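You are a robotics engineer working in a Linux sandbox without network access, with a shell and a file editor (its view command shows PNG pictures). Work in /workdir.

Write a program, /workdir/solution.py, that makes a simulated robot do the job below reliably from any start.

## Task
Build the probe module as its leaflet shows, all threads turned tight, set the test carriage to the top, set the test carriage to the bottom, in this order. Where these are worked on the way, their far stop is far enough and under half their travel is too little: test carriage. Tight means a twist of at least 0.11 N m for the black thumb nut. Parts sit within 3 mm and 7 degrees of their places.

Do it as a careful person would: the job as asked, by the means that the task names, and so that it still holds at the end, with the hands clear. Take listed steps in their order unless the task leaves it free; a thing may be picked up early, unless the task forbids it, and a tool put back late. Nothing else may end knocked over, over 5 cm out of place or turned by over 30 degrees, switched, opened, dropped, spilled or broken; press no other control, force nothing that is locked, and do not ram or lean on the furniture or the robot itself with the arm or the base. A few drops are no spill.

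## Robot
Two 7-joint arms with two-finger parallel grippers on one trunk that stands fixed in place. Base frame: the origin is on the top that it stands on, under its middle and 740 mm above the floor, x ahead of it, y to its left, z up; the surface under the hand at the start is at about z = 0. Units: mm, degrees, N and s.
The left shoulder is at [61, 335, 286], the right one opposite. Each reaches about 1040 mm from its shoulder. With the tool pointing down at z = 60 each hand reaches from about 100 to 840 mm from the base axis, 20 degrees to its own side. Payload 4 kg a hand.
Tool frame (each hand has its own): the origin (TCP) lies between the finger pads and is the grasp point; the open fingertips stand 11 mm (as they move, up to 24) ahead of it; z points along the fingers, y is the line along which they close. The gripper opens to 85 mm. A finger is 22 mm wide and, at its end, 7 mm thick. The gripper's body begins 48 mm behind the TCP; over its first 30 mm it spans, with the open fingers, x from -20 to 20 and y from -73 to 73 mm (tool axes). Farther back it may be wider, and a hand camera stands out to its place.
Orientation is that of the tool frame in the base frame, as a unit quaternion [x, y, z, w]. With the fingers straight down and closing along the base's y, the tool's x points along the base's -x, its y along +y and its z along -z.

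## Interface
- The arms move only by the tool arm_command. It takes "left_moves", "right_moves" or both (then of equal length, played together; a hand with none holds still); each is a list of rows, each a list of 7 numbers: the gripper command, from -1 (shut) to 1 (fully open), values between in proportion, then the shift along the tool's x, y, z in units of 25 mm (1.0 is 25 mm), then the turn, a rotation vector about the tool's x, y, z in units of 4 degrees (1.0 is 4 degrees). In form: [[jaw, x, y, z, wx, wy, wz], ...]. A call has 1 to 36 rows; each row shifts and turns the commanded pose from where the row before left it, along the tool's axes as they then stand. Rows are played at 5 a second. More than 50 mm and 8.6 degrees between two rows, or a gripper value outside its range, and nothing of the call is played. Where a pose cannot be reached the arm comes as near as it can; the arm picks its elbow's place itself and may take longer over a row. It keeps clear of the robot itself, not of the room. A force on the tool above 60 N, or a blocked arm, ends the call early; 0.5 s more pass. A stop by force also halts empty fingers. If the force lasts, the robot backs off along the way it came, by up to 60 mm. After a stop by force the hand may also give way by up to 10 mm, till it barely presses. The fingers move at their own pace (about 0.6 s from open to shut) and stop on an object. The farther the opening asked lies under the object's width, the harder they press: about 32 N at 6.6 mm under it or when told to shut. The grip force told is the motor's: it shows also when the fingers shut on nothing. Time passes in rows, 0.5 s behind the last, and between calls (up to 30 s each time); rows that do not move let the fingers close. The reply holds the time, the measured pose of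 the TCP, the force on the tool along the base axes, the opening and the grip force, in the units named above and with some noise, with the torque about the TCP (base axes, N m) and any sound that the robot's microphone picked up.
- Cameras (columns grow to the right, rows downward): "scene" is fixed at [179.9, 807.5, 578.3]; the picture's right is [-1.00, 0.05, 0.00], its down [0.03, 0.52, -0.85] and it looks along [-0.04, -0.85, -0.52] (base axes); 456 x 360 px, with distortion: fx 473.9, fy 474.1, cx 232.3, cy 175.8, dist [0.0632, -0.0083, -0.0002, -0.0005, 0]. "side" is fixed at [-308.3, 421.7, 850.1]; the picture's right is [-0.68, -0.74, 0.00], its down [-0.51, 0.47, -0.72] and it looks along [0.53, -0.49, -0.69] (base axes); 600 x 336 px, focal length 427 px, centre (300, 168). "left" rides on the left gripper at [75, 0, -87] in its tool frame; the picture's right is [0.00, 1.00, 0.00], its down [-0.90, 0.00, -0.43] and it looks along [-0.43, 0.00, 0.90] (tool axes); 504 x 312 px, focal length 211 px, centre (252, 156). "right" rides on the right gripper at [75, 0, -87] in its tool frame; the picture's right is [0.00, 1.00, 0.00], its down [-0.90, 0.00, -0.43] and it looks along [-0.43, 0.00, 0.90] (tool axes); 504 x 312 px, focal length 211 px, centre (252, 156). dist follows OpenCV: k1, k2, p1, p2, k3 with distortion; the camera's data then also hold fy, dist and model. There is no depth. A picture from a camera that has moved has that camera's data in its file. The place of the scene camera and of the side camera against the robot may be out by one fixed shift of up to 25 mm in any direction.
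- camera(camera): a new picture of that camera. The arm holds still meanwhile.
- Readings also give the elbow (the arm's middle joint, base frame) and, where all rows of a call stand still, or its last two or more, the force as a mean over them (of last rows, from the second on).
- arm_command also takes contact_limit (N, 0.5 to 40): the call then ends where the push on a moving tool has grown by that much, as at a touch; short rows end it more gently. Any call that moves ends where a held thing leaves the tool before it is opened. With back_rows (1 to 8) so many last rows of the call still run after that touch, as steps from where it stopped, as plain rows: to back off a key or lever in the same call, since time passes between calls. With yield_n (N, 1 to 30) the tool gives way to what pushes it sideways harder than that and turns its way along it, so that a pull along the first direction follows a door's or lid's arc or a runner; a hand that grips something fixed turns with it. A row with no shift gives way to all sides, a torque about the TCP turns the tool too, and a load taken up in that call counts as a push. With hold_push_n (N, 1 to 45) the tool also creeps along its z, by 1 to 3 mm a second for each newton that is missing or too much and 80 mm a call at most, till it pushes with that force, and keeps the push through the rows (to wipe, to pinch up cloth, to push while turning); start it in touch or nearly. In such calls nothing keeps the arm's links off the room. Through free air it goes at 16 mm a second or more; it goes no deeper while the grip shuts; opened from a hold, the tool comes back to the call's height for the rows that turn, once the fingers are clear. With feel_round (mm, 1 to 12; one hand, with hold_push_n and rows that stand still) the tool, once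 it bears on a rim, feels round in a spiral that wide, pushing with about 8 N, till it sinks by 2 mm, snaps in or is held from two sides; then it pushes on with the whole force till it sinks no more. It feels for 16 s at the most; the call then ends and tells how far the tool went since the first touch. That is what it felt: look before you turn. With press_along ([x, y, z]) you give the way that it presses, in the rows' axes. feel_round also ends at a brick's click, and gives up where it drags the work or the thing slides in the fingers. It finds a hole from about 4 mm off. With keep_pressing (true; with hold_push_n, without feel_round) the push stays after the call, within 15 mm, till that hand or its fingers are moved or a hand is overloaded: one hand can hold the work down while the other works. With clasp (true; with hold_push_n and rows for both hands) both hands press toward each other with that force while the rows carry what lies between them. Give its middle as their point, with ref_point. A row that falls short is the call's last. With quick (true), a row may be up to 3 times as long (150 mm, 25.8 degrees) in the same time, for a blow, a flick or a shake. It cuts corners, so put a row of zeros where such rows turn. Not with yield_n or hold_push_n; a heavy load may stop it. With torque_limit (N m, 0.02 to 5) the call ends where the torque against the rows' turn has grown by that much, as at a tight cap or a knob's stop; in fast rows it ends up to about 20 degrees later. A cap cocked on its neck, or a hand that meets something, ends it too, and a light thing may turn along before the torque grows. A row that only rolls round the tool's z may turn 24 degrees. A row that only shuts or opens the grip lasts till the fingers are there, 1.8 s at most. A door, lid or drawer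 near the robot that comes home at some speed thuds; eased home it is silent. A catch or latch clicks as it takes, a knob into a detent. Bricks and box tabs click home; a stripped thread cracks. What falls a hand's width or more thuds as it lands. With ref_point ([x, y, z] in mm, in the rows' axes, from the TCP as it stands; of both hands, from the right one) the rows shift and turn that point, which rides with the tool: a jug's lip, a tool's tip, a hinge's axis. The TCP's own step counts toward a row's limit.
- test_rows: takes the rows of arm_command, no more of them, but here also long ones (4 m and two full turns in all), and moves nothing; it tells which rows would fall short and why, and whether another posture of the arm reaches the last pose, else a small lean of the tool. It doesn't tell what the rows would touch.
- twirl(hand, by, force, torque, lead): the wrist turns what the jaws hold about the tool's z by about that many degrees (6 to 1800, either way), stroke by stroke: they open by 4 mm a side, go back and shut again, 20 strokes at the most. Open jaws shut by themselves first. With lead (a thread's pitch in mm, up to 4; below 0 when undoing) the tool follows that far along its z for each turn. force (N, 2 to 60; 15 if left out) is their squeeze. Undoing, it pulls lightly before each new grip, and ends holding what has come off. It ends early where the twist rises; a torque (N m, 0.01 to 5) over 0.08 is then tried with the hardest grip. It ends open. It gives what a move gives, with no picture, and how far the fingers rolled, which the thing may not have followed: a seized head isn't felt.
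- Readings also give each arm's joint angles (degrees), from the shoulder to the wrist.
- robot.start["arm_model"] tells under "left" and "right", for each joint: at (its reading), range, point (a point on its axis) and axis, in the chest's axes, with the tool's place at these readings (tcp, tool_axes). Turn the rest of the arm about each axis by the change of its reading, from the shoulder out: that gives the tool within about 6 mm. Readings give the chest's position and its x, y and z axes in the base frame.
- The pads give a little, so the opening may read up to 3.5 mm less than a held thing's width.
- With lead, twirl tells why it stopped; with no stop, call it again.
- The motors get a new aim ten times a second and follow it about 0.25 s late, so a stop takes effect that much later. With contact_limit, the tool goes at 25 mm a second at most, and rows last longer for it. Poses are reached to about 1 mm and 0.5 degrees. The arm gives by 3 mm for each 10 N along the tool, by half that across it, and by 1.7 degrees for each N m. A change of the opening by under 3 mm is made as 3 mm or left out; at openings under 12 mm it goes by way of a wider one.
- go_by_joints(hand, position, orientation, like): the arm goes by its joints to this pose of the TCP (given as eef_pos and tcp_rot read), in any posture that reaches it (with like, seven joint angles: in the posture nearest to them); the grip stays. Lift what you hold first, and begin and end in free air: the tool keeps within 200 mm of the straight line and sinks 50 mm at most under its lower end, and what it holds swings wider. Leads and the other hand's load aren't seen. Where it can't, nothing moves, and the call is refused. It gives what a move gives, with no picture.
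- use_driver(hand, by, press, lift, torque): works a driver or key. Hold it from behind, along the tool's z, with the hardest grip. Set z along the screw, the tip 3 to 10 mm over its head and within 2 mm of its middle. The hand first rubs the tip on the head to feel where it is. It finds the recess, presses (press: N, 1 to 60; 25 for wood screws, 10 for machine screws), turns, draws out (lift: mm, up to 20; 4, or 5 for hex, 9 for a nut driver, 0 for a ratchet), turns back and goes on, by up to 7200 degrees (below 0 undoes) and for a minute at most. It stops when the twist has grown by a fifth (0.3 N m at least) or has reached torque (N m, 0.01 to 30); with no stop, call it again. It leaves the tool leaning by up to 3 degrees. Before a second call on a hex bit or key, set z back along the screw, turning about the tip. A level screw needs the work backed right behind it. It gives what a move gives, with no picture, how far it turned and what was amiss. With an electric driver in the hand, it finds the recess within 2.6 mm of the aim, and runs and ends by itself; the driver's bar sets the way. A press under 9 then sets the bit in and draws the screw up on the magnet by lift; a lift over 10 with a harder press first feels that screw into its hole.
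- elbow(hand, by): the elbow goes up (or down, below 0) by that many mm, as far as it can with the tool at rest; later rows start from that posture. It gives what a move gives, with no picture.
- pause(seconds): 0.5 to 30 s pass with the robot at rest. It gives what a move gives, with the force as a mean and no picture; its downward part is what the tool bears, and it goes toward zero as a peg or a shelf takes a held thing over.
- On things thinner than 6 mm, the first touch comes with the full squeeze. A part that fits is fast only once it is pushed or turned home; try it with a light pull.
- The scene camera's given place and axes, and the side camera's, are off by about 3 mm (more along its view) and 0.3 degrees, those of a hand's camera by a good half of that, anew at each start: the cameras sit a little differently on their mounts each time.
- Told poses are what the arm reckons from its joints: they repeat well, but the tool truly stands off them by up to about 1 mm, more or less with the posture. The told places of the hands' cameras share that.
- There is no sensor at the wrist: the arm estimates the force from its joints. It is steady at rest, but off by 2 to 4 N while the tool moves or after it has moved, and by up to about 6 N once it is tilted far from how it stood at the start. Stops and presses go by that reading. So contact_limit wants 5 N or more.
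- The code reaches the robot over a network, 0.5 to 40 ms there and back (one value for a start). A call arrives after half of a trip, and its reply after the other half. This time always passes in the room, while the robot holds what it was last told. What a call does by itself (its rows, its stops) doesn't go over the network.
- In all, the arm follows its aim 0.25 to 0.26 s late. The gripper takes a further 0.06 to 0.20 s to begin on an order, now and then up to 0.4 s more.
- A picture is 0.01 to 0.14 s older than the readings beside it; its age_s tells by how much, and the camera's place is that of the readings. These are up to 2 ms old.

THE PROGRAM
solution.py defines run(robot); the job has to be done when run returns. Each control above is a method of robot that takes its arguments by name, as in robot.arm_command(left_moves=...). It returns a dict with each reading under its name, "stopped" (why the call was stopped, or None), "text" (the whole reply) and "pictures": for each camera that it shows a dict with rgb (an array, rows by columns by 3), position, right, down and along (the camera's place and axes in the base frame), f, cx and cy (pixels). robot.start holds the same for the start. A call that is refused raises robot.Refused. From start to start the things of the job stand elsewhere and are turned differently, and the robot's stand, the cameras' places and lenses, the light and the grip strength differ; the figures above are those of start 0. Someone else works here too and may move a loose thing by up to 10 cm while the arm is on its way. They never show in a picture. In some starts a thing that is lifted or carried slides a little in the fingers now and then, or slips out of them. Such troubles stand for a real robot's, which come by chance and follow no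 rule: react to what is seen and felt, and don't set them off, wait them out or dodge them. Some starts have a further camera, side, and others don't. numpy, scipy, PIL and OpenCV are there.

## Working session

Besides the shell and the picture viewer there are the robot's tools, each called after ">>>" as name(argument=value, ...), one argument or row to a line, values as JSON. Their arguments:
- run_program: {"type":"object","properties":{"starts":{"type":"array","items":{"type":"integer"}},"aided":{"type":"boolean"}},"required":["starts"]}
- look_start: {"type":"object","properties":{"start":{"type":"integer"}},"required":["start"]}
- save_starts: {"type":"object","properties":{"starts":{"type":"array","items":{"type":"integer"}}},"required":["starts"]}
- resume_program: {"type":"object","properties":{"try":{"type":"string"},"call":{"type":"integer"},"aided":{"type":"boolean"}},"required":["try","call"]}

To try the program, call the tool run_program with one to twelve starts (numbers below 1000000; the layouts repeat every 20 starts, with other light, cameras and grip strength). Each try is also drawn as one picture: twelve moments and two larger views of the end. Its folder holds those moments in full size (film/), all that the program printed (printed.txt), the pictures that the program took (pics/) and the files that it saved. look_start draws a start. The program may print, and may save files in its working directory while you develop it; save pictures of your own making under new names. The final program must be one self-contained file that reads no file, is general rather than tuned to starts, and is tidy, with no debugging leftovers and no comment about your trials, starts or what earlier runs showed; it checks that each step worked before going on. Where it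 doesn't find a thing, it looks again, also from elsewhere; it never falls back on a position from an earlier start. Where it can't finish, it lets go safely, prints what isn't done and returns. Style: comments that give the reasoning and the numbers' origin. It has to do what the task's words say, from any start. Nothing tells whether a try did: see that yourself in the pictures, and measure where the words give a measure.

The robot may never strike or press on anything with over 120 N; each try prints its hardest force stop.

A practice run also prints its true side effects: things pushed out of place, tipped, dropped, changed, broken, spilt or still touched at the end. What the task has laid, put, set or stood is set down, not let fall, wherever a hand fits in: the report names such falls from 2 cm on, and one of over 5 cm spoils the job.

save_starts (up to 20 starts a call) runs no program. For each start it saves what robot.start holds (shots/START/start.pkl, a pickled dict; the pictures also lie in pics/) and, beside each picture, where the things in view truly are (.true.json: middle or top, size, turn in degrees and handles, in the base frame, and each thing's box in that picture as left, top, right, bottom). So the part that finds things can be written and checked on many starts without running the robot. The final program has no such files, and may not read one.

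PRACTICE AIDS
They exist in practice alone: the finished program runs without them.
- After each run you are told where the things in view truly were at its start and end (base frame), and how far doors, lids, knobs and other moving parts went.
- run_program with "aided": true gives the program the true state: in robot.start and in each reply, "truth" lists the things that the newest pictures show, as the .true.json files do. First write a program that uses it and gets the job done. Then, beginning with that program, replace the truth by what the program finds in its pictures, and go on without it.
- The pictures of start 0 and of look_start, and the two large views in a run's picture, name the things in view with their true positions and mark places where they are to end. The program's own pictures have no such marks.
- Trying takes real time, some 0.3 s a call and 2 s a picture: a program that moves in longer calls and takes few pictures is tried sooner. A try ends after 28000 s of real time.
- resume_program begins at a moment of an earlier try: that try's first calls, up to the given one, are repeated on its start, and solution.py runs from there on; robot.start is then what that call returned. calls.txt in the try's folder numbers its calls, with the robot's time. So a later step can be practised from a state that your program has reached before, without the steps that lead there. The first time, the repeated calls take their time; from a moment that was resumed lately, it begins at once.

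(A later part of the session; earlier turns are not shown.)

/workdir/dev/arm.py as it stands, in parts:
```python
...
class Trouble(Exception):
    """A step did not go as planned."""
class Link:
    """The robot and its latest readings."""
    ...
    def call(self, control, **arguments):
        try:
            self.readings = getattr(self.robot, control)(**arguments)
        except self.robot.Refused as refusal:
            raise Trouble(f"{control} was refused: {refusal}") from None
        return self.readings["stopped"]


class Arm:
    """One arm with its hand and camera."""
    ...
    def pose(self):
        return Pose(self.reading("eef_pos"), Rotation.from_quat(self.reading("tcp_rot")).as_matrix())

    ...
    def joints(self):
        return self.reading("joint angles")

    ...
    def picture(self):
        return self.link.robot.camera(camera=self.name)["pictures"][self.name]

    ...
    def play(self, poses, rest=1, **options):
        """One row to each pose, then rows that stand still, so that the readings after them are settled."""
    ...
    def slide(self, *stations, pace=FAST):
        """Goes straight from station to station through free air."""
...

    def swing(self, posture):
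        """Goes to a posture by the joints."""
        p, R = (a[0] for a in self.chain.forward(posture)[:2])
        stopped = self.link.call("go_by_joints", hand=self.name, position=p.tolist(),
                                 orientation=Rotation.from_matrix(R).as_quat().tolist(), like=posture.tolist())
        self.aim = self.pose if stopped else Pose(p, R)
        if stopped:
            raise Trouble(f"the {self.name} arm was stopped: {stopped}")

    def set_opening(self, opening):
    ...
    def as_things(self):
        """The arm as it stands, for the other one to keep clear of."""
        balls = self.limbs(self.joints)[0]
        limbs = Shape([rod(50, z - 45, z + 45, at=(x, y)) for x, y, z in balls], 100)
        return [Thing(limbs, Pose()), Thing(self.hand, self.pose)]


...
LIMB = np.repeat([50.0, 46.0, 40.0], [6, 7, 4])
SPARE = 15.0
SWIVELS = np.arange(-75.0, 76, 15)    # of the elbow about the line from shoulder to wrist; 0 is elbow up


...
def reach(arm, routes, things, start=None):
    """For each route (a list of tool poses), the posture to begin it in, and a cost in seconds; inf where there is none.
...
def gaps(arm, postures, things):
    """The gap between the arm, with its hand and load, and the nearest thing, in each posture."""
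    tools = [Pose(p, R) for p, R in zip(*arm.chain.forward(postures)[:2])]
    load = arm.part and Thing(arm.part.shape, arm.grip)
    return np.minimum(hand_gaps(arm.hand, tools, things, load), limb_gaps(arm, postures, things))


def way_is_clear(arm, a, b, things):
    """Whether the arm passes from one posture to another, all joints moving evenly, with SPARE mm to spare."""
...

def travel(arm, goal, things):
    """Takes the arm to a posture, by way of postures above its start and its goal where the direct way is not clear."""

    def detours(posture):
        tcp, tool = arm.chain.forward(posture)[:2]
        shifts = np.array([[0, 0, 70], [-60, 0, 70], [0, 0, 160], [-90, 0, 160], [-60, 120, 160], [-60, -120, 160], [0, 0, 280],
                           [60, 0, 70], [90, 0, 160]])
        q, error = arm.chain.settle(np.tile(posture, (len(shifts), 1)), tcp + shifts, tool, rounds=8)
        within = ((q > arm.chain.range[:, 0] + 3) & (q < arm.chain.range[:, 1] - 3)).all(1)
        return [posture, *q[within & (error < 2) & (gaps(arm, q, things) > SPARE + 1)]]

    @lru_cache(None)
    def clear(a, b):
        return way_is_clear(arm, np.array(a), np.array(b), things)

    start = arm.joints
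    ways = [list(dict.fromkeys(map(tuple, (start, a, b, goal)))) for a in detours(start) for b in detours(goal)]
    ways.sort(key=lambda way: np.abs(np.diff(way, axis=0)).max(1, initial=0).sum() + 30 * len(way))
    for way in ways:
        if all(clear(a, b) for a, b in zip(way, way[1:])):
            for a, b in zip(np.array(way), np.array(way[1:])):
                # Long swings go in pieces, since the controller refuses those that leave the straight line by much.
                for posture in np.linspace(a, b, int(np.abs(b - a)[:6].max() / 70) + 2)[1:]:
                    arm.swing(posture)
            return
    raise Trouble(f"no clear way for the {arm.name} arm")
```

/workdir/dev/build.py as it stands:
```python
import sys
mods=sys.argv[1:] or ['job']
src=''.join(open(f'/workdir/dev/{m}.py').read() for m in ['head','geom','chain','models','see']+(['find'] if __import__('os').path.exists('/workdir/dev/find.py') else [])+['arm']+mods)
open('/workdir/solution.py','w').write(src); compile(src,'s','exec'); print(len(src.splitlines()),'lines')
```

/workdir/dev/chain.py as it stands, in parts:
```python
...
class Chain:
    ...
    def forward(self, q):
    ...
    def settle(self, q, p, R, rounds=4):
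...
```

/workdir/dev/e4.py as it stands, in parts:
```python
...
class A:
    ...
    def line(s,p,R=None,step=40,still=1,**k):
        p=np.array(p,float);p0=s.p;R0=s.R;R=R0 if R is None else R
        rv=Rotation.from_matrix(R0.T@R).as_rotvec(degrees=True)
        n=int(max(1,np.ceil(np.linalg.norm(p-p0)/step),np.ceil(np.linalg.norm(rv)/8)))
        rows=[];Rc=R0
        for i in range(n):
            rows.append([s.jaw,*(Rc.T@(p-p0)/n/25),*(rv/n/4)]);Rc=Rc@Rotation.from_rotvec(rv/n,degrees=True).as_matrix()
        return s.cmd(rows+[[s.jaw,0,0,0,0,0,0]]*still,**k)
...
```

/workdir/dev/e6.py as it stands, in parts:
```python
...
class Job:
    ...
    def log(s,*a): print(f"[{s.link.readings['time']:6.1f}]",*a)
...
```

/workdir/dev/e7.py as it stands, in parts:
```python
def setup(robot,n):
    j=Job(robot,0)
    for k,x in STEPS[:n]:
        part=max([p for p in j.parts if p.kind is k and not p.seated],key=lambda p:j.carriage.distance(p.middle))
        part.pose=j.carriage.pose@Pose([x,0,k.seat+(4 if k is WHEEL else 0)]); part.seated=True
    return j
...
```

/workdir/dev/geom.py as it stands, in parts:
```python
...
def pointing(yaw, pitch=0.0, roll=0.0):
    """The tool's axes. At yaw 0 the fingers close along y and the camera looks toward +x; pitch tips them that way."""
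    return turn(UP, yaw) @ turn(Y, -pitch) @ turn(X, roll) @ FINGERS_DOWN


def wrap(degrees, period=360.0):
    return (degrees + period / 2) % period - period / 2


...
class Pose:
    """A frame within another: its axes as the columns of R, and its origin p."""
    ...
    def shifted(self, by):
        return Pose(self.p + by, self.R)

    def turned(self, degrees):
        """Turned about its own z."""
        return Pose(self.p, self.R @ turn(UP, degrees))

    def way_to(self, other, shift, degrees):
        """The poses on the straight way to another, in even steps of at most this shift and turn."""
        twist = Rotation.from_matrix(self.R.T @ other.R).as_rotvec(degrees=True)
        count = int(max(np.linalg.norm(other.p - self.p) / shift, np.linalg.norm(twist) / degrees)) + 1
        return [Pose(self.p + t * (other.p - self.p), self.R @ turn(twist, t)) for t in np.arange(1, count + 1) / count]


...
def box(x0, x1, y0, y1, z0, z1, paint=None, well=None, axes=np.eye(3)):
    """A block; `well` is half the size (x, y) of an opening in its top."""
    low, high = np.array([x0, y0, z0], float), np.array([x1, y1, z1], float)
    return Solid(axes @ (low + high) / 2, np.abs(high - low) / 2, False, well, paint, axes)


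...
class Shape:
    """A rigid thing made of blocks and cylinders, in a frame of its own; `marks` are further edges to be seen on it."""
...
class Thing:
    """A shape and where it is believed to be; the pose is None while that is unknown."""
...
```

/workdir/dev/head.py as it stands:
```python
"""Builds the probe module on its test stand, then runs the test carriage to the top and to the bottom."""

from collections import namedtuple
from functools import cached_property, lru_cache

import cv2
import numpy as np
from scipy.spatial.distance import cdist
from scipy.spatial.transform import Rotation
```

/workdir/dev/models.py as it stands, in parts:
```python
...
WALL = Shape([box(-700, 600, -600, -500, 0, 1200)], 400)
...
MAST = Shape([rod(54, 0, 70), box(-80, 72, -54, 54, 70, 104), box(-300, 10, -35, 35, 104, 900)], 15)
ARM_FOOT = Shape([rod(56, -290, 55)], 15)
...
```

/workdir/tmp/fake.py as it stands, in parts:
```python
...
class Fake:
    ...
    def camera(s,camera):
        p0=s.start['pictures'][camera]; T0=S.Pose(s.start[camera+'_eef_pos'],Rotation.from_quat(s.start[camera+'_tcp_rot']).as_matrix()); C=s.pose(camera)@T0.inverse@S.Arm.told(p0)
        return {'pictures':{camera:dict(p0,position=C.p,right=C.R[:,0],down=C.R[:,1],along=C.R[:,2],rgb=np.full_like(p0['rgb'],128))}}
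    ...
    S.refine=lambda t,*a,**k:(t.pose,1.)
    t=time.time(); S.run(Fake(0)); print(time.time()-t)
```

>>> resume_program(
  try="runs/015_start0",
  call=277,
)

```text
start 0: the program ran to its end; ended at 546 s after 32 calls; force stops 0; side effects: em nut1 is still touched; picture: runs/016_start0/film.png
truly, at the start (base frame, mm): brass guide bush middle [92.0, 116.0, 10.0], turned -79.0 degrees; red probe plunger middle [244.0, 233.0, 28.0], turned -174.0 degrees; blue coil spring middle [250.0, 306.0, 17.0], turned 58.0 degrees; green sensor board middle [382.0, 229.0, 20.0], turned -67.0 degrees; small square motor middle [163.0, -124.0, 21.0], turned 91.0 degrees; spacer tube middle [135.0, -43.0, 29.0], turned -44.0 degrees; spacer tube middle [163.0, -208.0, 29.0], turned 21.0 degrees; white module cover middle [230.0, -303.0, 30.0], turned 149.0 degrees; yellow encoder wheel middle [302.0, -105.0, 6.0], turned 110.0 degrees; black thumb nut middle [355.0, 86.0, 7.0], turned 80.0 degrees; black thumb nut middle [300.0, -56.0, 7.0], turned -7.0 degrees; test carriage middle [365.0, 53.0, 63.0], slid to 0.0 (shut 0.0, open 150.0); probe module leaflet middle [584.0, -199.0, 133.0], turned -89.0 degrees; wooden parts holder middle [341.0, 212.0, 12.0], turned -67.0 degrees; purple motor driver middle [355.0, 355.0, 13.0], turned -90.0 degrees; yellow fuse module middle [285.0, 355.0, 14.0], turned -90.0 degrees
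truly, at the end (base frame, mm): white module cover middle [296.0, 54.0, 86.0], turned -90.0 degrees; black thumb nut middle [355.0, 86.0, 7.0], turned 80.0 degrees; black thumb nut middle [246.0, 55.0, 124.0], turned 40.0 degrees; test carriage middle [365.0, 53.0, 64.0], slid to 0.7 (shut 0.0, open 150.0); wooden parts holder middle [341.0, 212.0, 12.0], turned -67.0 degrees; white safety link middle [215.0, 355.0, 14.0], turned -90.0 degrees; yellow fuse module middle [285.0, 355.0, 14.0], turned -90.0 degrees; purple motor driver middle [355.0, 355.0, 13.0], turned -90.0 degrees; grey terminal block middle [215.0, 420.0, 13.0], turned -90.0 degrees; red fuse module middle [285.0, 420.0, 14.0], turned -90.0 degrees; purple motor driver middle [355.0, 420.0, 13.0], turned -90.0 degrees; probe module leaflet middle [584.0, -199.0, 133.0], turned -89.0 degrees
truly, parts that move: test carriage slides from 0 (shut) to 150 (open) mm: 0 at the start, 0 to 1.5 on the way, 0.7 at the end
-1.8 -1.8] [ 0.35 -0.08 -0.06] 
[ 518.2] free 8 [-49.4  -0.5 141.6] 59.8 60.2 29.1 [ 0.   0.  -0.1] [-0.03  0.02 -0.15] 
[ 519.1] free -8 [-49.1  -0.4 141.6] 67.8 68.2 29.1 [-0.8 -0.4 -2.2] [ 0.12 -0.08 -0.21] 
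[ 520.0] free -8 [-48.9  -0.3 141.5] 75.8 76.2 29.1 [-0.9  1.2 -2.8] [-0.07 -0.05 -0.09] 
[ 521.0] free 8 [-48.9  -0.5 141.6] 67.8 68.2 29.1 [ 0.2 -0.1 -0.5] [ 0.02  0.06 -0.17] 
[ 522.1] shut [-49.3  -0.3 141.4] 67.8 68.2 19.5 [-1.4  1.8  0. ] [-0.01  0.06 -0.04] 
[ 523.0] t [-49.4  -0.3 141.3] 66.3 66.2 19.5 [-0.1  1.5 -1.2] [-0.29  0.19 -0.02] 
[ 523.9] t [-49.4  -0.3 141.2] 64.5 64.2 19.5 [-1.   1.  -1.1] [-0.19  0.03  0.04] 
[ 524.8] t [-49.4  -0.3 141. ] 62.3 62.2 19.5 [-1.1 -0.7 -1.2] [ 0.14 -0.02 -0.02] 
[ 526.5] t [-49.4  -0.3 141.2] 60.3 60.2 19.5 [ 0.2 -3.  -1.9] [ 0.44 -0.08 -0.08] 
[ 527.4] t [-49.4  -0.3 141.3] 58.4 58.2 19.5 [-1.5 -2.7 -2.7] [ 0.26 -0.25 -0.19] 
[ 528.3] t [-49.4  -0.3 141.4] 56.5 56.2 19.5 [-1.2  0.8 -1. ] [-0.17 -0.07  0.14] 
[ 529.2] t [-49.4  -0.3 141.5] 54.3 54.2 19.5 [-1.3  1.  -2. ] [-0.17 -0.15  0.17] 
[ 530.1] t [-49.4  -0.2 141.6] 52.5 52.2 19.5 [-0.9 -0.2 -0.9] [ 0.06 -0.04 -0.08] 
[ 531.1] t [-49.4  -0.2 141.7] 50.3 50.2 19.5 [-1.1 -0.2 -1.1] [0.13 0.02 0.19] 
[ 532.0] t [-49.3  -0.2 141.8] 48.7 48.2 19.5 [-0.4  0.2 -0.9] [-0.02 -0.04  0.21] 
[ 532.9] t [-49.6  -0.5 141.8] 40.2 40.2 20.1 [-2.2 -1.3 -2.1] [ 0.07 -0.09  0.07] 
[ 533.8] t [-50.2  -0.5 141.6] 32.0 32.2 19.5 [-2.8 -2.3 -0.6] [ 0.15 -0.21 -0.16] 
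[ 534.7] t [-49.4   0.  141.9] 24.2 24.2 19.2 [-0.9  1.1 -1. ] [-0.23  0.09  0.02] 
[ 535.8] t [-49.2  -0.1 141.9] 16.4 16.2 19.5 [-2.9  0.5 -1.7] [-0.15 -0.51  0.16] 
[ 536.7] t [-49.3  -0.1 141.8] 8.5 8.2 20.1 [-1.8  0.8 -0.8] [-0.02 -0.25  0.14] 
[ 537.6] t [-49.4  -0.1 141.5] 0.2 0.2 20.1 [-1.9 -1.3 -1.2] [ 0.21 -0.15 -0.19] 
[ 538.5] t [-49.4  -0.1 141.9] -7.9 -7.8 19.5 [-2.4 -1.  -0.5] [ 0.13 -0.25 -0.04] 
[ 540.2] t [-49.1  -0.2 141.6] -15.6 -15.8 19.5 [-1.1 -0.9 -1. ] [ 0.03 -0.04 -0.07] 
[ 541.1] t [-49.   -0.3 141.5] -23.4 -23.8 19.2 [ 0.9 -1.2 -2.5] [ 0.15 -0.09  0.06] 
[ 542.0] t [-49.   -0.4 141.4] -31.7 -31.8 19.5 [-0.6 -0.5 -1.2] [-0.1  -0.09  0.18] 
[ 543.0] t [-48.9  -0.6 141.2] -39.9 -39.8 20.1 [ 1.6 -0.2 -2.7] [-0.03 -0.08  0.01] 
[ 543.9] t [-49.3   0.1 141.1] -47.6 -47.8 20.1 [-0.1  2.2 -1. ] [-0.15  0.34 -0.01] 
[ 545.5] t [-49.1   0.1 141.1] -55.9 -55.8 19.5 [-1.3 -0.8 -1.5] [-0.04 -0.08 -0.05] 
[ 546.5] t [-49.3   0.3 141.3] -63.8 -63.8 19.2 [-0.5  0.6 -4.1] [ 0.16  0.13 -0.13]
```

```bash
cd /workdir && cat runs/016_start0/printed.txt | cut -c1-200
```

```text
[ 512.2] start [-49.2  -0.3 141.5] -19.8 -19.8 29.1 [-0.1 -0.7  0.3] [ 0.05 -0.05 -0.17] taken
[ 514.4] free -48 [-48.8  -0.6 141.9] 28.0 28.2 29.1 [ 0.3 -1.  -1.3] [-0.02  0.07 -0.24] 
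[ 516.4] free -48 [-48.9  -0.1 141.4] 75.9 76.2 29.1 [-2.1 -0.4 -1. ] [ 0.14 -0.29 -0.2 ] 
[ 517.3] free 8 [-49.   -0.4 141.8] 67.8 68.2 29.1 [-1.4 -1.8 -1.8] [ 0.35 -0.08 -0.06] 
[ 518.2] free 8 [-49.4  -0.5 141.6] 59.8 60.2 29.1 [ 0.   0.  -0.1] [-0.03  0.02 -0.15] 
[ 519.1] free -8 [-49.1  -0.4 141.6] 67.8 68.2 29.1 [-0.8 -0.4 -2.2] [ 0.12 -0.08 -0.21] 
[ 520.0] free -8 [-48.9  -0.3 141.5] 75.8 76.2 29.1 [-0.9  1.2 -2.8] [-0.07 -0.05 -0.09] 
[ 521.0] free 8 [-48.9  -0.5 141.6] 67.8 68.2 29.1 [ 0.2 -0.1 -0.5] [ 0.02  0.06 -0.17] 
[ 522.1] shut [-49.3  -0.3 141.4] 67.8 68.2 19.5 [-1.4  1.8  0. ] [-0.01  0.06 -0.04] 
[ 523.0] t [-49.4  -0.3 141.3] 66.3 66.2 19.5 [-0.1  1.5 -1.2] [-0.29  0.19 -0.02] 
[ 523.9] t [-49.4  -0.3 141.2] 64.5 64.2 19.5 [-1.   1.  -1.1] [-0.19  0.03  0.04] 
[ 524.8] t [-49.4  -0.3 141. ] 62.3 62.2 19.5 [-1.1 -0.7 -1.2] [ 0.14 -0.02 -0.02] 
[ 526.5] t [-49.4  -0.3 141.2] 60.3 60.2 19.5 [ 0.2 -3.  -1.9] [ 0.44 -0.08 -0.08] 
[ 527.4] t [-49.4  -0.3 141.3] 58.4 58.2 19.5 [-1.5 -2.7 -2.7] [ 0.26 -0.25 -0.19] 
[ 528.3] t [-49.4  -0.3 141.4] 56.5 56.2 19.5 [-1.2  0.8 -1. ] [-0.17 -0.07  0.14] 
[ 529.2] t [-49.4  -0.3 141.5] 54.3 54.2 19.5 [-1.3  1.  -2. ] [-0.17 -0.15  0.17] 
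[ 530.1] t [-49.4  -0.2 141.6] 52.5 52.2 19.5 [-0.9 -0.2 -0.9] [ 0.06 -0.04 -0.08] 
[ 531.1] t [-49.4  -0.2 141.7] 50.3 50.2 19.5 [-1.1 -0.2 -1.1] [0.13 0.02 0.19] 
[ 532.0] t [-49.3  -0.2 141.8] 48.7 48.2 19.5 [-0.4  0.2 -0.9] [-0.02 -0.04  0.21] 
[ 532.9] t [-49.6  -0.5 141.8] 40.2 40.2 20.1 [-2.2 -1.3 -2.1] [ 0.07 -0.09  0.07] 
[ 533.8] t [-50.2  -0.5 141.6] 32.0 32.2 19.5 [-2.8 -2.3 -0.6] [ 0.15 -0.21 -0.16] 
[ 534.7] t [-49.4   0.  141.9] 24.2 24.2 19.2 [-0.9  1.1 -1. ] [-0.23  0.09  0.02] 
[ 535.8] t [-49.2  -0.1 141.9] 16.4 16.2 19.5 [-2.9  0.5 -1.7] [-0.15 -0.51  0.16] 
[ 536.7] t [-49.3  -0.1 141.8] 8.5 8.2 20.1 [-1.8  0.8 -0.8] [-0.02 -0.25  0.14] 
[ 537.6] t [-49.4  -0.1 141.5] 0.2 0.2 20.1 [-1.9 -1.3 -1.2] [ 0.21 -0.15 -0.19] 
[ 538.5] t [-49.4  -0.1 141.9] -7.9 -7.8 19.5 [-2.4 -1.  -0.5] [ 0.13 -0.25 -0.04] 
[ 540.2] t [-49.1  -0.2 141.6] -15.6 -15.8 19.5 [-1.1 -0.9 -1. ] [ 0.03 -0.04 -0.07] 
[ 541.1] t [-49.   -0.3 141.5] -23.4 -23.8 19.2 [ 0.9 -1.2 -2.5] [ 0.15 -0.09  0.06] 
[ 542.0] t [-49.   -0.4 141.4] -31.7 -31.8 19.5 [-0.6 -0.5 -1.2] [-0.1  -0.09  0.18] 
[ 543.0] t [-48.9  -0.6 141.2] -39.9 -39.8 20.1 [ 1.6 -0.2 -2.7] [-0.03 -0.08  0.01] 
[ 543.9] t [-49.3   0.1 141.1] -47.6 -47.8 20.1 [-0.1  2.2 -1. ] [-0.15  0.34 -0.01] 
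[ 545.5] t [-49.1   0.1 141.1] -55.9 -55.8 19.5 [-1.3 -0.8 -1.5] [-0.04 -0.08 -0.05] 
[ 546.5] t [-49.3   0.3 141.3] -63.8 -63.8 19.2 [-0.5  0.6 -4.1] [ 0.16  0.13 -0.13] 
```

```bash
cd /workdir && export OMP_NUM_THREADS=1 OPENBLAS_NUM_THREADS=1 && cat > dev/e8.py <<'E'
def brief(j): 
    return ' | '.join(l for l in j.link.readings['text'].splitlines() if not l.startswith(('left_','right_','chest','time','left joints')))[:200]
def run(robot):
    j=setup(robot,9); L,R=j.arms; j.active=L; S=j.carriage.pose; L.asked=29
    def say(w):
        r=robot.camera(camera='left'); T=r['truth']; T=T['things'] if isinstance(T,dict) else T
        j.log(w,(L.pose.p-S.p).round(1),round(L.pose.yaw,1),L.opening,[(t['centre'],t['yaw']) for t in T if 'nut' in t['name'] and t['centre'][2]>50],brief(j))
    say('start')
    for tq in(.03,.05,.08,.11,.16,.2,.25,.3,.4,.6):
        L.aim=L.pose; L.play(L.aim.way_to(L.aim.turned(-wrap(80-L.aim.yaw)),9,8.01))
        j.link.call('twirl',hand='left',by=150,lead=1.0,torque=tq); say(tq)
E
python dev/build.py e6 e7 e8
```

```text
903 lines
```

>>> resume_program(
  try="runs/015_start0",
  call=275,
  aided=true,
)

```text
start 0: the program ran to its end; ended at 628 s after 31 calls; force stops 0; side effects: none; picture: runs/017_start0/film.png
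truly, at the start (base frame, mm): brass guide bush middle [92.0, 116.0, 10.0], turned -79.0 degrees; red probe plunger middle [244.0, 233.0, 28.0], turned -174.0 degrees; blue coil spring middle [250.0, 306.0, 17.0], turned 58.0 degrees; green sensor board middle [382.0, 229.0, 20.0], turned -67.0 degrees; small square motor middle [163.0, -124.0, 21.0], turned 91.0 degrees; spacer tube middle [135.0, -43.0, 29.0], turned -44.0 degrees; spacer tube middle [163.0, -208.0, 29.0], turned 21.0 degrees; white module cover middle [230.0, -303.0, 30.0], turned 149.0 degrees; yellow encoder wheel middle [302.0, -105.0, 6.0], turned 110.0 degrees; black thumb nut middle [355.0, 86.0, 7.0], turned 80.0 degrees; black thumb nut middle [300.0, -56.0, 7.0], turned -7.0 degrees; test carriage middle [365.0, 53.0, 63.0], slid to 0.0 (shut 0.0, open 150.0); probe module leaflet middle [584.0, -199.0, 133.0], turned -89.0 degrees; wooden parts holder middle [341.0, 212.0, 12.0], turned -67.0 degrees; purple motor driver middle [355.0, 355.0, 13.0], turned -90.0 degrees; yellow fuse module middle [285.0, 355.0, 14.0], turned -90.0 degrees
truly, at the end (base frame, mm): white module cover middle [296.0, 54.0, 86.0], turned -90.0 degrees; black thumb nut middle [355.0, 86.0, 7.0], turned 80.0 degrees; black thumb nut middle [246.0, 55.0, 123.0], turned 51.0 degrees; test carriage middle [365.0, 53.0, 63.0], slid to -0.0 (shut 0.0, open 150.0); wooden parts holder middle [341.0, 212.0, 12.0], turned -67.0 degrees; white safety link middle [215.0, 355.0, 14.0], turned -90.0 degrees; yellow fuse module middle [285.0, 355.0, 14.0], turned -90.0 degrees; purple motor driver middle [355.0, 355.0, 13.0], turned -90.0 degrees; grey terminal block middle [215.0, 420.0, 13.0], turned -90.0 degrees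; red fuse module middle [285.0, 420.0, 14.0], turned -90.0 degrees; purple motor driver middle [355.0, 420.0, 13.0], turned -90.0 degrees; probe module leaflet middle [584.0, -199.0, 133.0], turned -89.0 degrees
truly, parts that move: test carriage slides from 0 (shut) to 150 (open) mm: 0 at the start, 0 to 1.4 on the way, -0 at the end
[ 486.9] start [-49.1  -0.1 142.5] -80.5 29.1 [([246.0, 55.0, 125.0], -95.0)] taken
[ 505.9] 0.03 [-49.5  -0.5 142. ] 71.9 29.7 [([246.0, 55.0, 124.0], -133.0)] fingers rolled: 38.0 | strokes: 2 | stopped: the twist at the wrist rose to the torque asked for
[ 522.4] 0.05 [-49.3   0.1 141.6] 19.9 29.7 [([246.0, 55.0, 124.0], 107.0)] fingers rolled: 114.0 | strokes: 3 | stopped: the twist at the wrist rose to the torque asked for
[ 535.7] 0.08 [-49.5   0.3 141.1] 73.4 29.7 [([246.0, 55.0, 123.0], 99.0)] fingers rolled: 2.0 | strokes: 2 | stopped: the twist at the wrist rose to the torque asked for
[ 547.9] 0.11 [-49.3   0.4 140.4] 71.0 29.1 [([246.0, 55.0, 123.0], 88.0)] fingers rolled: 2.0 | strokes: 2 | stopped: the twist at the wrist rose to the torque asked for
[ 562.8] 0.16 [-49.3   0.3 140.3] 51.3 29.1 [([246.0, 55.0, 123.0], 63.0)] fingers rolled: 30.0 | strokes: 2 | stopped: the twist at the wrist rose to the torque asked for
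[ 576.2] 0.2 [-49.4   0.1 140.3] 68.4 29.1 [([246.0, 55.0, 123.0], 53.0)] fingers rolled: 12.0 | strokes: 2 | stopped: the twist at the wrist rose to the torque asked for
[ 589.1] 0.25 [-49.8  -0.7 140.3] 65.8 30.3 [([246.0, 55.0, 123.0], 53.0)] fingers rolled: 2.0 | strokes: 2 | stopped: the twist at the wrist rose to the torque asked for
[ 601.8] 0.3 [-49.9  -0.6 140.4] 62.4 30.3 [([246.0, 55.0, 123.0], 52.0)] fingers rolled: 2.0 | strokes: 2 | stopped: the twist at the wrist rose to the torque asked for
[ 613.0] 0.4 [-49.5   0.  140.4] -70.0 29.7 [([246.0, 55.0, 123.0], 51.0)] fingers rolled: 150.0 | strokes: 2
[ 627.8] 0.6 [-49.   -0.7 140.4] -69.8 29.7 [([246.0, 55.0, 123.0], 51.0)] fingers rolled: 150.0 | strokes: 2
```

```bash
cd /workdir && export OMP_NUM_THREADS=1 OPENBLAS_NUM_THREADS=1 && cat > tmp/t15.py <<'E'
import json,glob,numpy as np,pickle
def truth(n):
    T={}
    for m in (n%20,n%20+20):
      for f in glob.glob(f'/workdir/shots/{m}/pics/*.true.json'):
        for t in json.load(open(f))['things']: T[t['name']+str(t['centre'])]=t
    return list(T.values())
if __name__=='__main__':
  print([t for t in truth(1) if 'plunger' in t['name']]); print([t for t in truth(5) if 'tube' in t['name']]); print([t for t in truth(17) if 'plunger' in t['name']])
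  for n in range(20):
    T=truth(n); c=[t for t in T if t['name']=='test carriage'][0]['centre']; S=np.array([c[0]-69.7,c[1]+2,0])
    s=pickle.load(open(f'/workdir/shots/{n}/start.pkl','rb'))
    print(n,S[:2].round(),'L',np.round(s['left_eef_pos']),'R',np.round(s['right_eef_pos']),' near:',[(t['name'].split()[-1],(np.array(t['centre'])-S).round().astype(int).tolist()) for t in T if t['name']!='test carriage' and -100<t['centre'][0]-S[0]<200 and abs(t['centre'][1]-S[1])<90])
  print(sorted(set(t['name'] for n in range(20) for t in truth(n))))
E
python tmp/t15.py
```

```text
[{'name': 'red probe plunger', 'centre': [418.0, 224.0, 8.0], 'size': [18.0, 18.0, 56.0], 'yaw': 24.0, 'tilt': 86, 'foot_top_z': [-6.0, 23.0], 'box': [338, 65, 365, 83]}]
[{'name': 'spacer tube', 'centre': [364.0, 3.0, 29.0], 'size': [15.0, 15.0, 58.0], 'yaw': -172.0, 'tilt': 1, 'foot_top_z': [0.0, 58.0], 'box': [134, 64, 158, 74]}, {'name': 'spacer tube', 'centre': [374.0, -64.0, 29.0], 'size': [15.0, 15.0, 58.0], 'yaw': 31.0, 'tilt': 0, 'foot_top_z': [0.0, 58.0], 'box': [96, 69, 124, 80]}]
[{'name': 'red probe plunger', 'centre': [241.0, 217.0, 34.0], 'size': [18.0, 18.0, 56.0], 'yaw': 78.0, 'tilt': 0, 'foot_top_z': [6.0, 62.0]}]
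0 [295.  55.] L [358. 113. 359.] R [ 416. -197.  388.]  near: [('nut', [60, 31, 7])]
1 [345.  55.] L [544.   5. 281.] R [ 421. -345.  324.]  near: []
2 [245.   5.] L [431. 161. 302.] R [ 426. -174.  323.]  near: [('plunger', [36, -64, 28]), ('spring', [-49, 47, 17]), ('motor', [-30, -39, 21])]
3 [345.   5.] L [446. 110. 327.] R [ 438. -322.  340.]  near: [('board', [13, 50, 20]), ('nut', [-64, -42, 7]), ('holder', [-25, 72, 12])]
4 [345.  55.] L [543.  29. 344.] R [ 419. -345.  357.]  near: [('plunger', [0, 50, 28]), ('cover', [5, -89, 30])]
5 [295.  55.] L [397. 232. 382.] R [ 354. -127.  407.]  near: [('tube', [69, -52, 29]), ('wheel', [-43, 5, 6])]
6 [295.   5.] L [364.  95. 391.] R [ 416. -194.  372.]  near: [('board', [9, 81, 20]), ('wheel', [-19, -63, 6]), ('holder', [-35, 79, 12])]
7 [345.  55.] L [537.  86. 358.] R [ 330. -180.  388.]  near: [('plunger', [7, -45, 28]), ('tube', [-85, -71, 29])]
8 [345.   5.] L [422. 184. 370.] R [ 358. -118.  377.]  near: [('spring', [-40, 41, 17])]
9 [345.  55.] L [365.  91. 402.] R [ 383. -255.  328.]  near: [('plunger', [-65, 46, 28]), ('tube', [1, -44, 29])]
10 [345.  55.] L [436. 147. 351.] R [ 431. -160.  326.]  near: [('wheel', [-41, 63, 6])]
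11 [295.  55.] L [357. 116. 361.] R [ 331. -179.  377.]  near: []
12 [345.  55.] L [456.  56. 371.] R [ 312. -210.  392.]  near: [('nut', [-10, -16, 7])]
13 [295.   5.] L [352. 133. 404.] R [ 423. -178.  331.]  near: [('spring', [51, -25, 17]), ('board', [-54, 67, 20]), ('motor', [-19, -79, 21]), ('wheel', [0, 48, 6]), ('nut', [-67, -72, 7]), ('holder', [-96, 53, 12])]
14 [345.  55.] L [426. 175. 337.] R [ 426. -174.  366.]  near: []
15 [345.   5.] L [365.  91. 350.] R [ 363. -282.  329.]  near: [('bush', [-74, -13, 10]), ('plunger', [-60, 41, 28])]
16 [345.  55.] L [348. 142. 383.] R [ 432. -158.  342.]  near: [('tube', [43, -85, 29]), ('nut', [-28, -64, 7])]
17 [345.  55.] L [350. 136. 410.] R [ 407. -216.  318.]  near: [('wheel', [45, -1, 6])]
18 [345.  55.] L [410. 210. 382.] R [ 422. -183.  328.]  near: [('plunger', [-24, 73, 28])]
19 [345.  55.] L [537.  78. 338.] R [ 404. -364.  322.]  near: [('bush', [44, -19, 10])]
['black thumb nut', 'blue coil spring', 'brass guide bush', 'green sensor board', 'probe module leaflet', 'purple motor driver', 'red probe plunger', 'small square motor', 'spacer tube', 'test carriage', 'white module cover', 'white safety link', 'wooden parts holder', 'yellow encoder wheel', 'yellow fuse module']
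```

```bash
cd /workdir && export OMP_NUM_THREADS=1 OPENBLAS_NUM_THREADS=1 && python - <<'E'
s=open('dev/arm.py').read()
b=s.index('def travel')
s=s[:b]+'''def travel(arm, goal, things):
    """Takes the arm to a posture: directly, or else by the shortest clear way through postures scattered above the line."""
    start = arm.joints
    if not way_is_clear(arm, start, goal, things):
        random = np.random.default_rng(0)
        seeds = start + np.clip(random.uniform(-0.5, 1.5, (60, 1)), 0, 1) * (goal - start)
        tcp, tool = arm.chain.forward(seeds)[:2]
        shifts = random.uniform([-150, -150, 40], [100, 150, 280], (60, 3)) * random.uniform(0.3, 1, (60, 1))
        spares, _ = arm.chain.settle(seeds, tcp + shifts, tool, rounds=8)
        spares = np.vstack([spares, PARKED, [*PARKED[:6], start[6]], [*PARKED[:6], goal[6]]])
        spares = np.clip(spares, arm.chain.range[:, 0] + 4, arm.chain.range[:, 1] - 4)
        nodes = np.vstack([start, goal, spares[gaps(arm, spares, things) > SPARE + 1]])
        # A stop on the way takes as long as 25 degrees of swing.
        lengths = cdist(nodes, nodes, "chebyshev") + 0.2 * cdist(nodes, nodes) + 25
        lengths[0, 1] = lengths[1, 0] = np.inf
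        clear = lru_cache(None)(lambda i, j: way_is_clear(arm, nodes[i], nodes[j], things))
        while True:
            before = dijkstra(lengths, indices=1, return_predecessors=True)[1]
            if before[0] < 0:
                raise Trouble(f"there is no clear way for the {arm.name} arm")
            way = [0]
            while way[-1] != 1:
                way.append(before[way[-1]])
            blocked = next(((i, j) for i, j in zip(way, way[1:]) if not clear(i, j)), None)
            if not blocked:
                break
            lengths[blocked] = lengths[blocked[::-1]] = np.inf
        for i in way[1:-1]:
            arm.swing(nodes[i])
    arm.swing(goal)

'''
s=s.replace('''        """Goes to a posture by the joints."""
        p, R = (a[0] for a in self.chain.forward(posture)[:2])
        stopped = self.link.call("go_by_joints", hand=self.name, position=p.tolist(),
                                 orientation=Rotation.from_matrix(R).as_quat().tolist(), like=posture.tolist())
        self.aim = self.pose if stopped else Pose(p, R)
        if stopped:
            raise Trouble(f"the {self.name} arm was stopped: {stopped}")
''','''        """Goes to a posture by the joints; a long way in pieces, since the tool may not leave the straight line by much."""
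        postures = np.linspace(self.joints, goal, int(np.abs(goal - self.joints)[:6].max() / 70) + 2)[1:]
        for posture, p, R in zip(postures, *self.chain.forward(postures)[:2]):
            stopped = self.link.call("go_by_joints", hand=self.name, position=p.tolist(),
                                     orientation=Rotation.from_matrix(R).as_quat().tolist(), like=posture.tolist())
            self.aim = self.pose if stopped else Pose(p, R)
            if stopped:
                raise Trouble(f"the {self.name} arm was stopped: {stopped}")
''').replace("def swing(self, posture)","def swing(self, goal)")
s=s.replace("SPARE = 15.0\n","SPARE = 15.0\nPARKED = np.array([0.0, -10, 0, 65, 0, 105, 140])    # high up before the shoulder, clear of the other arm's work\n")
open('dev/arm.py','w').write(s)
s=open('dev/head.py').read()
s=s.replace("from scipy.spatial.distance","from scipy.sparse.csgraph import dijkstra\nfrom scipy.spatial.distance")
open('dev/head.py','w').write(s)
E
cat > dev/e9.py <<'E'
np.set_printoptions(precision=2,suppress=True,linewidth=170)
def run(robot):
    link=Link(robot); arms=[Arm(link,n) for n in('left','right')]
    fixed=[Thing(MAST,Pose()),Thing(WALL,Pose([300,55,0]))]+[Thing(ARM_FOOT,Pose(a.chain.shoulder)) for a in arms]
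    unknown=Thing(Shape([box(100,900,-600,700,0,290)],400),Pose())
    for a in arms:
        if a.pose.p[2]<345: a.slide(a.aim.shifted([0,0,345-a.pose.p[2]]))
    L,R=arms
    travel(R,PARKED,fixed+[unknown]+L.as_things())
    for a,o in((L,R),(R,L)):
        s=a.side; T=fixed+[unknown]+o.as_things()
        for x,y,yaw in ((220,250,-90),(420,250,-90),(420,20,-90),(220,20,-90),(300,130,0)):
            P=Pose([x,y*s,335],pointing(yaw*s*1.)); q,c=reach(a,[[P]],T)
            print(a.name,x,y,q.round(),c,gaps(a,q,T))
            if np.isfinite(c[0]): travel(a,q[0],T); a.play([]); a.picture()
        if a is L: travel(a,PARKED,T)
E
python dev/build.py e9 && cd tmp && sed -i 's/S.run(Fake(0))/S.run(Fake(int(__import__("os").environ.get("N",0))))/' fake.py && python fake.py v| cut -c1-200; for n in 1 4 19 3; do N=$n python fake.py | tail -1; done
```

```text
801 lines
   joints right [-11.  12. -40.  81.   8.  90. 151.] -> [  0. -10.   0.  65.   0. 105. 140.] [ 350. -329.  590.]
left 220 250 [[  28.  -18.    1.  116.    0.   83. -117.]] [6.43] [30.]
   joints left [ 16.   9. -24.  88.   4.  84. 140.] -> [  28.  -18.    1.  116.    0.   83. -117.] [220. 250. 335.]
left 420 250 [[  13.    8.    0.   92.   -0.   79. -102.]] [0.66] [30.]
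   joints left [  28.  -18.    1.  116.    0.   83. -117.] -> [  13.    8.    0.   92.   -0.   79. -102.] [420. 250. 335.]
left 420 20 [[  41.   23.    0.   73.   -0.   85. -131.]] [0.71] [30.]
   joints left [  13.    8.    0.   92.   -0.   79. -102.] -> [  41.   23.    0.   73.   -0.   85. -131.] [420.  20. 335.]
left 220 20 [[  63.    6.    0.   96.   -0.   79. -152.]] [0.57] [30.]
   joints left [  41.   23.    0.   73.   -0.   85. -131.] -> [  63.    6.    0.   96.   -0.   79. -152.] [220.  20. 335.]
left 300 130 [[ 40.   1.   1. 101.  -0.  79. 140.]] [7.32] [30.]
   joints left [  63.    6.    0.   96.   -0.   79. -152.] -> [ 40.   1.   1. 101.  -0.  79. 140.] [300. 130. 335.]
   joints left [ 40.   1.   1. 101.  -0.  79. 140.] -> [  0. -10.   0.  65.   0. 105. 140.] [350. 329. 590.]
right 220 250 [[  -5.  -20.  -19.  115.   -6.   83. -102.]] [6.56] [30.]
   joints right [  0. -10.   0.  65.   0. 105. 140.] -> [  -5.  -20.  -19.  115.   -6.   83. -102.] [ 220. -250.  335.]
right 420 250 [[  13.    8.    0.   92.   -0.   79. -102.]] [0.7] [30.]
   joints right [  -5.  -20.  -19.  115.   -6.   83. -102.] -> [  13.    8.    0.   92.   -0.   79. -102.] [ 420. -250.  335.]
right 420 20 [[  41.   23.    0.   73.   -0.   85. -131.]] [0.71] [30.]
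   joints right [  13.    8.    0.   92.   -0.   79. -102.] -> [  41.   23.    0.   73.   -0.   85. -131.] [420. -20. 335.]
right 220 20 [[  63.    5.    0.   96.   -0.   79. -152.]] [0.57] [30.]
   joints right [  41.   23.    0.   73.   -0.   85. -131.] -> [  63.    5.    0.   96.   -0.   79. -152.] [220. -20. 335.]
right 300 130 [[ 40.   1.   0. 101.  -0.  79. 140.]] [7.32] [30.]
   joints right [  63.    5.    0.   96.   -0.   79. -152.] -> [ 40.   1.   0. 101.  -0.  79. 140.] [ 300. -130.  335.]
0.381131649017334
0.32204389572143555
0.32480454444885254
0.3887300491333008
0.35275769233703613
```

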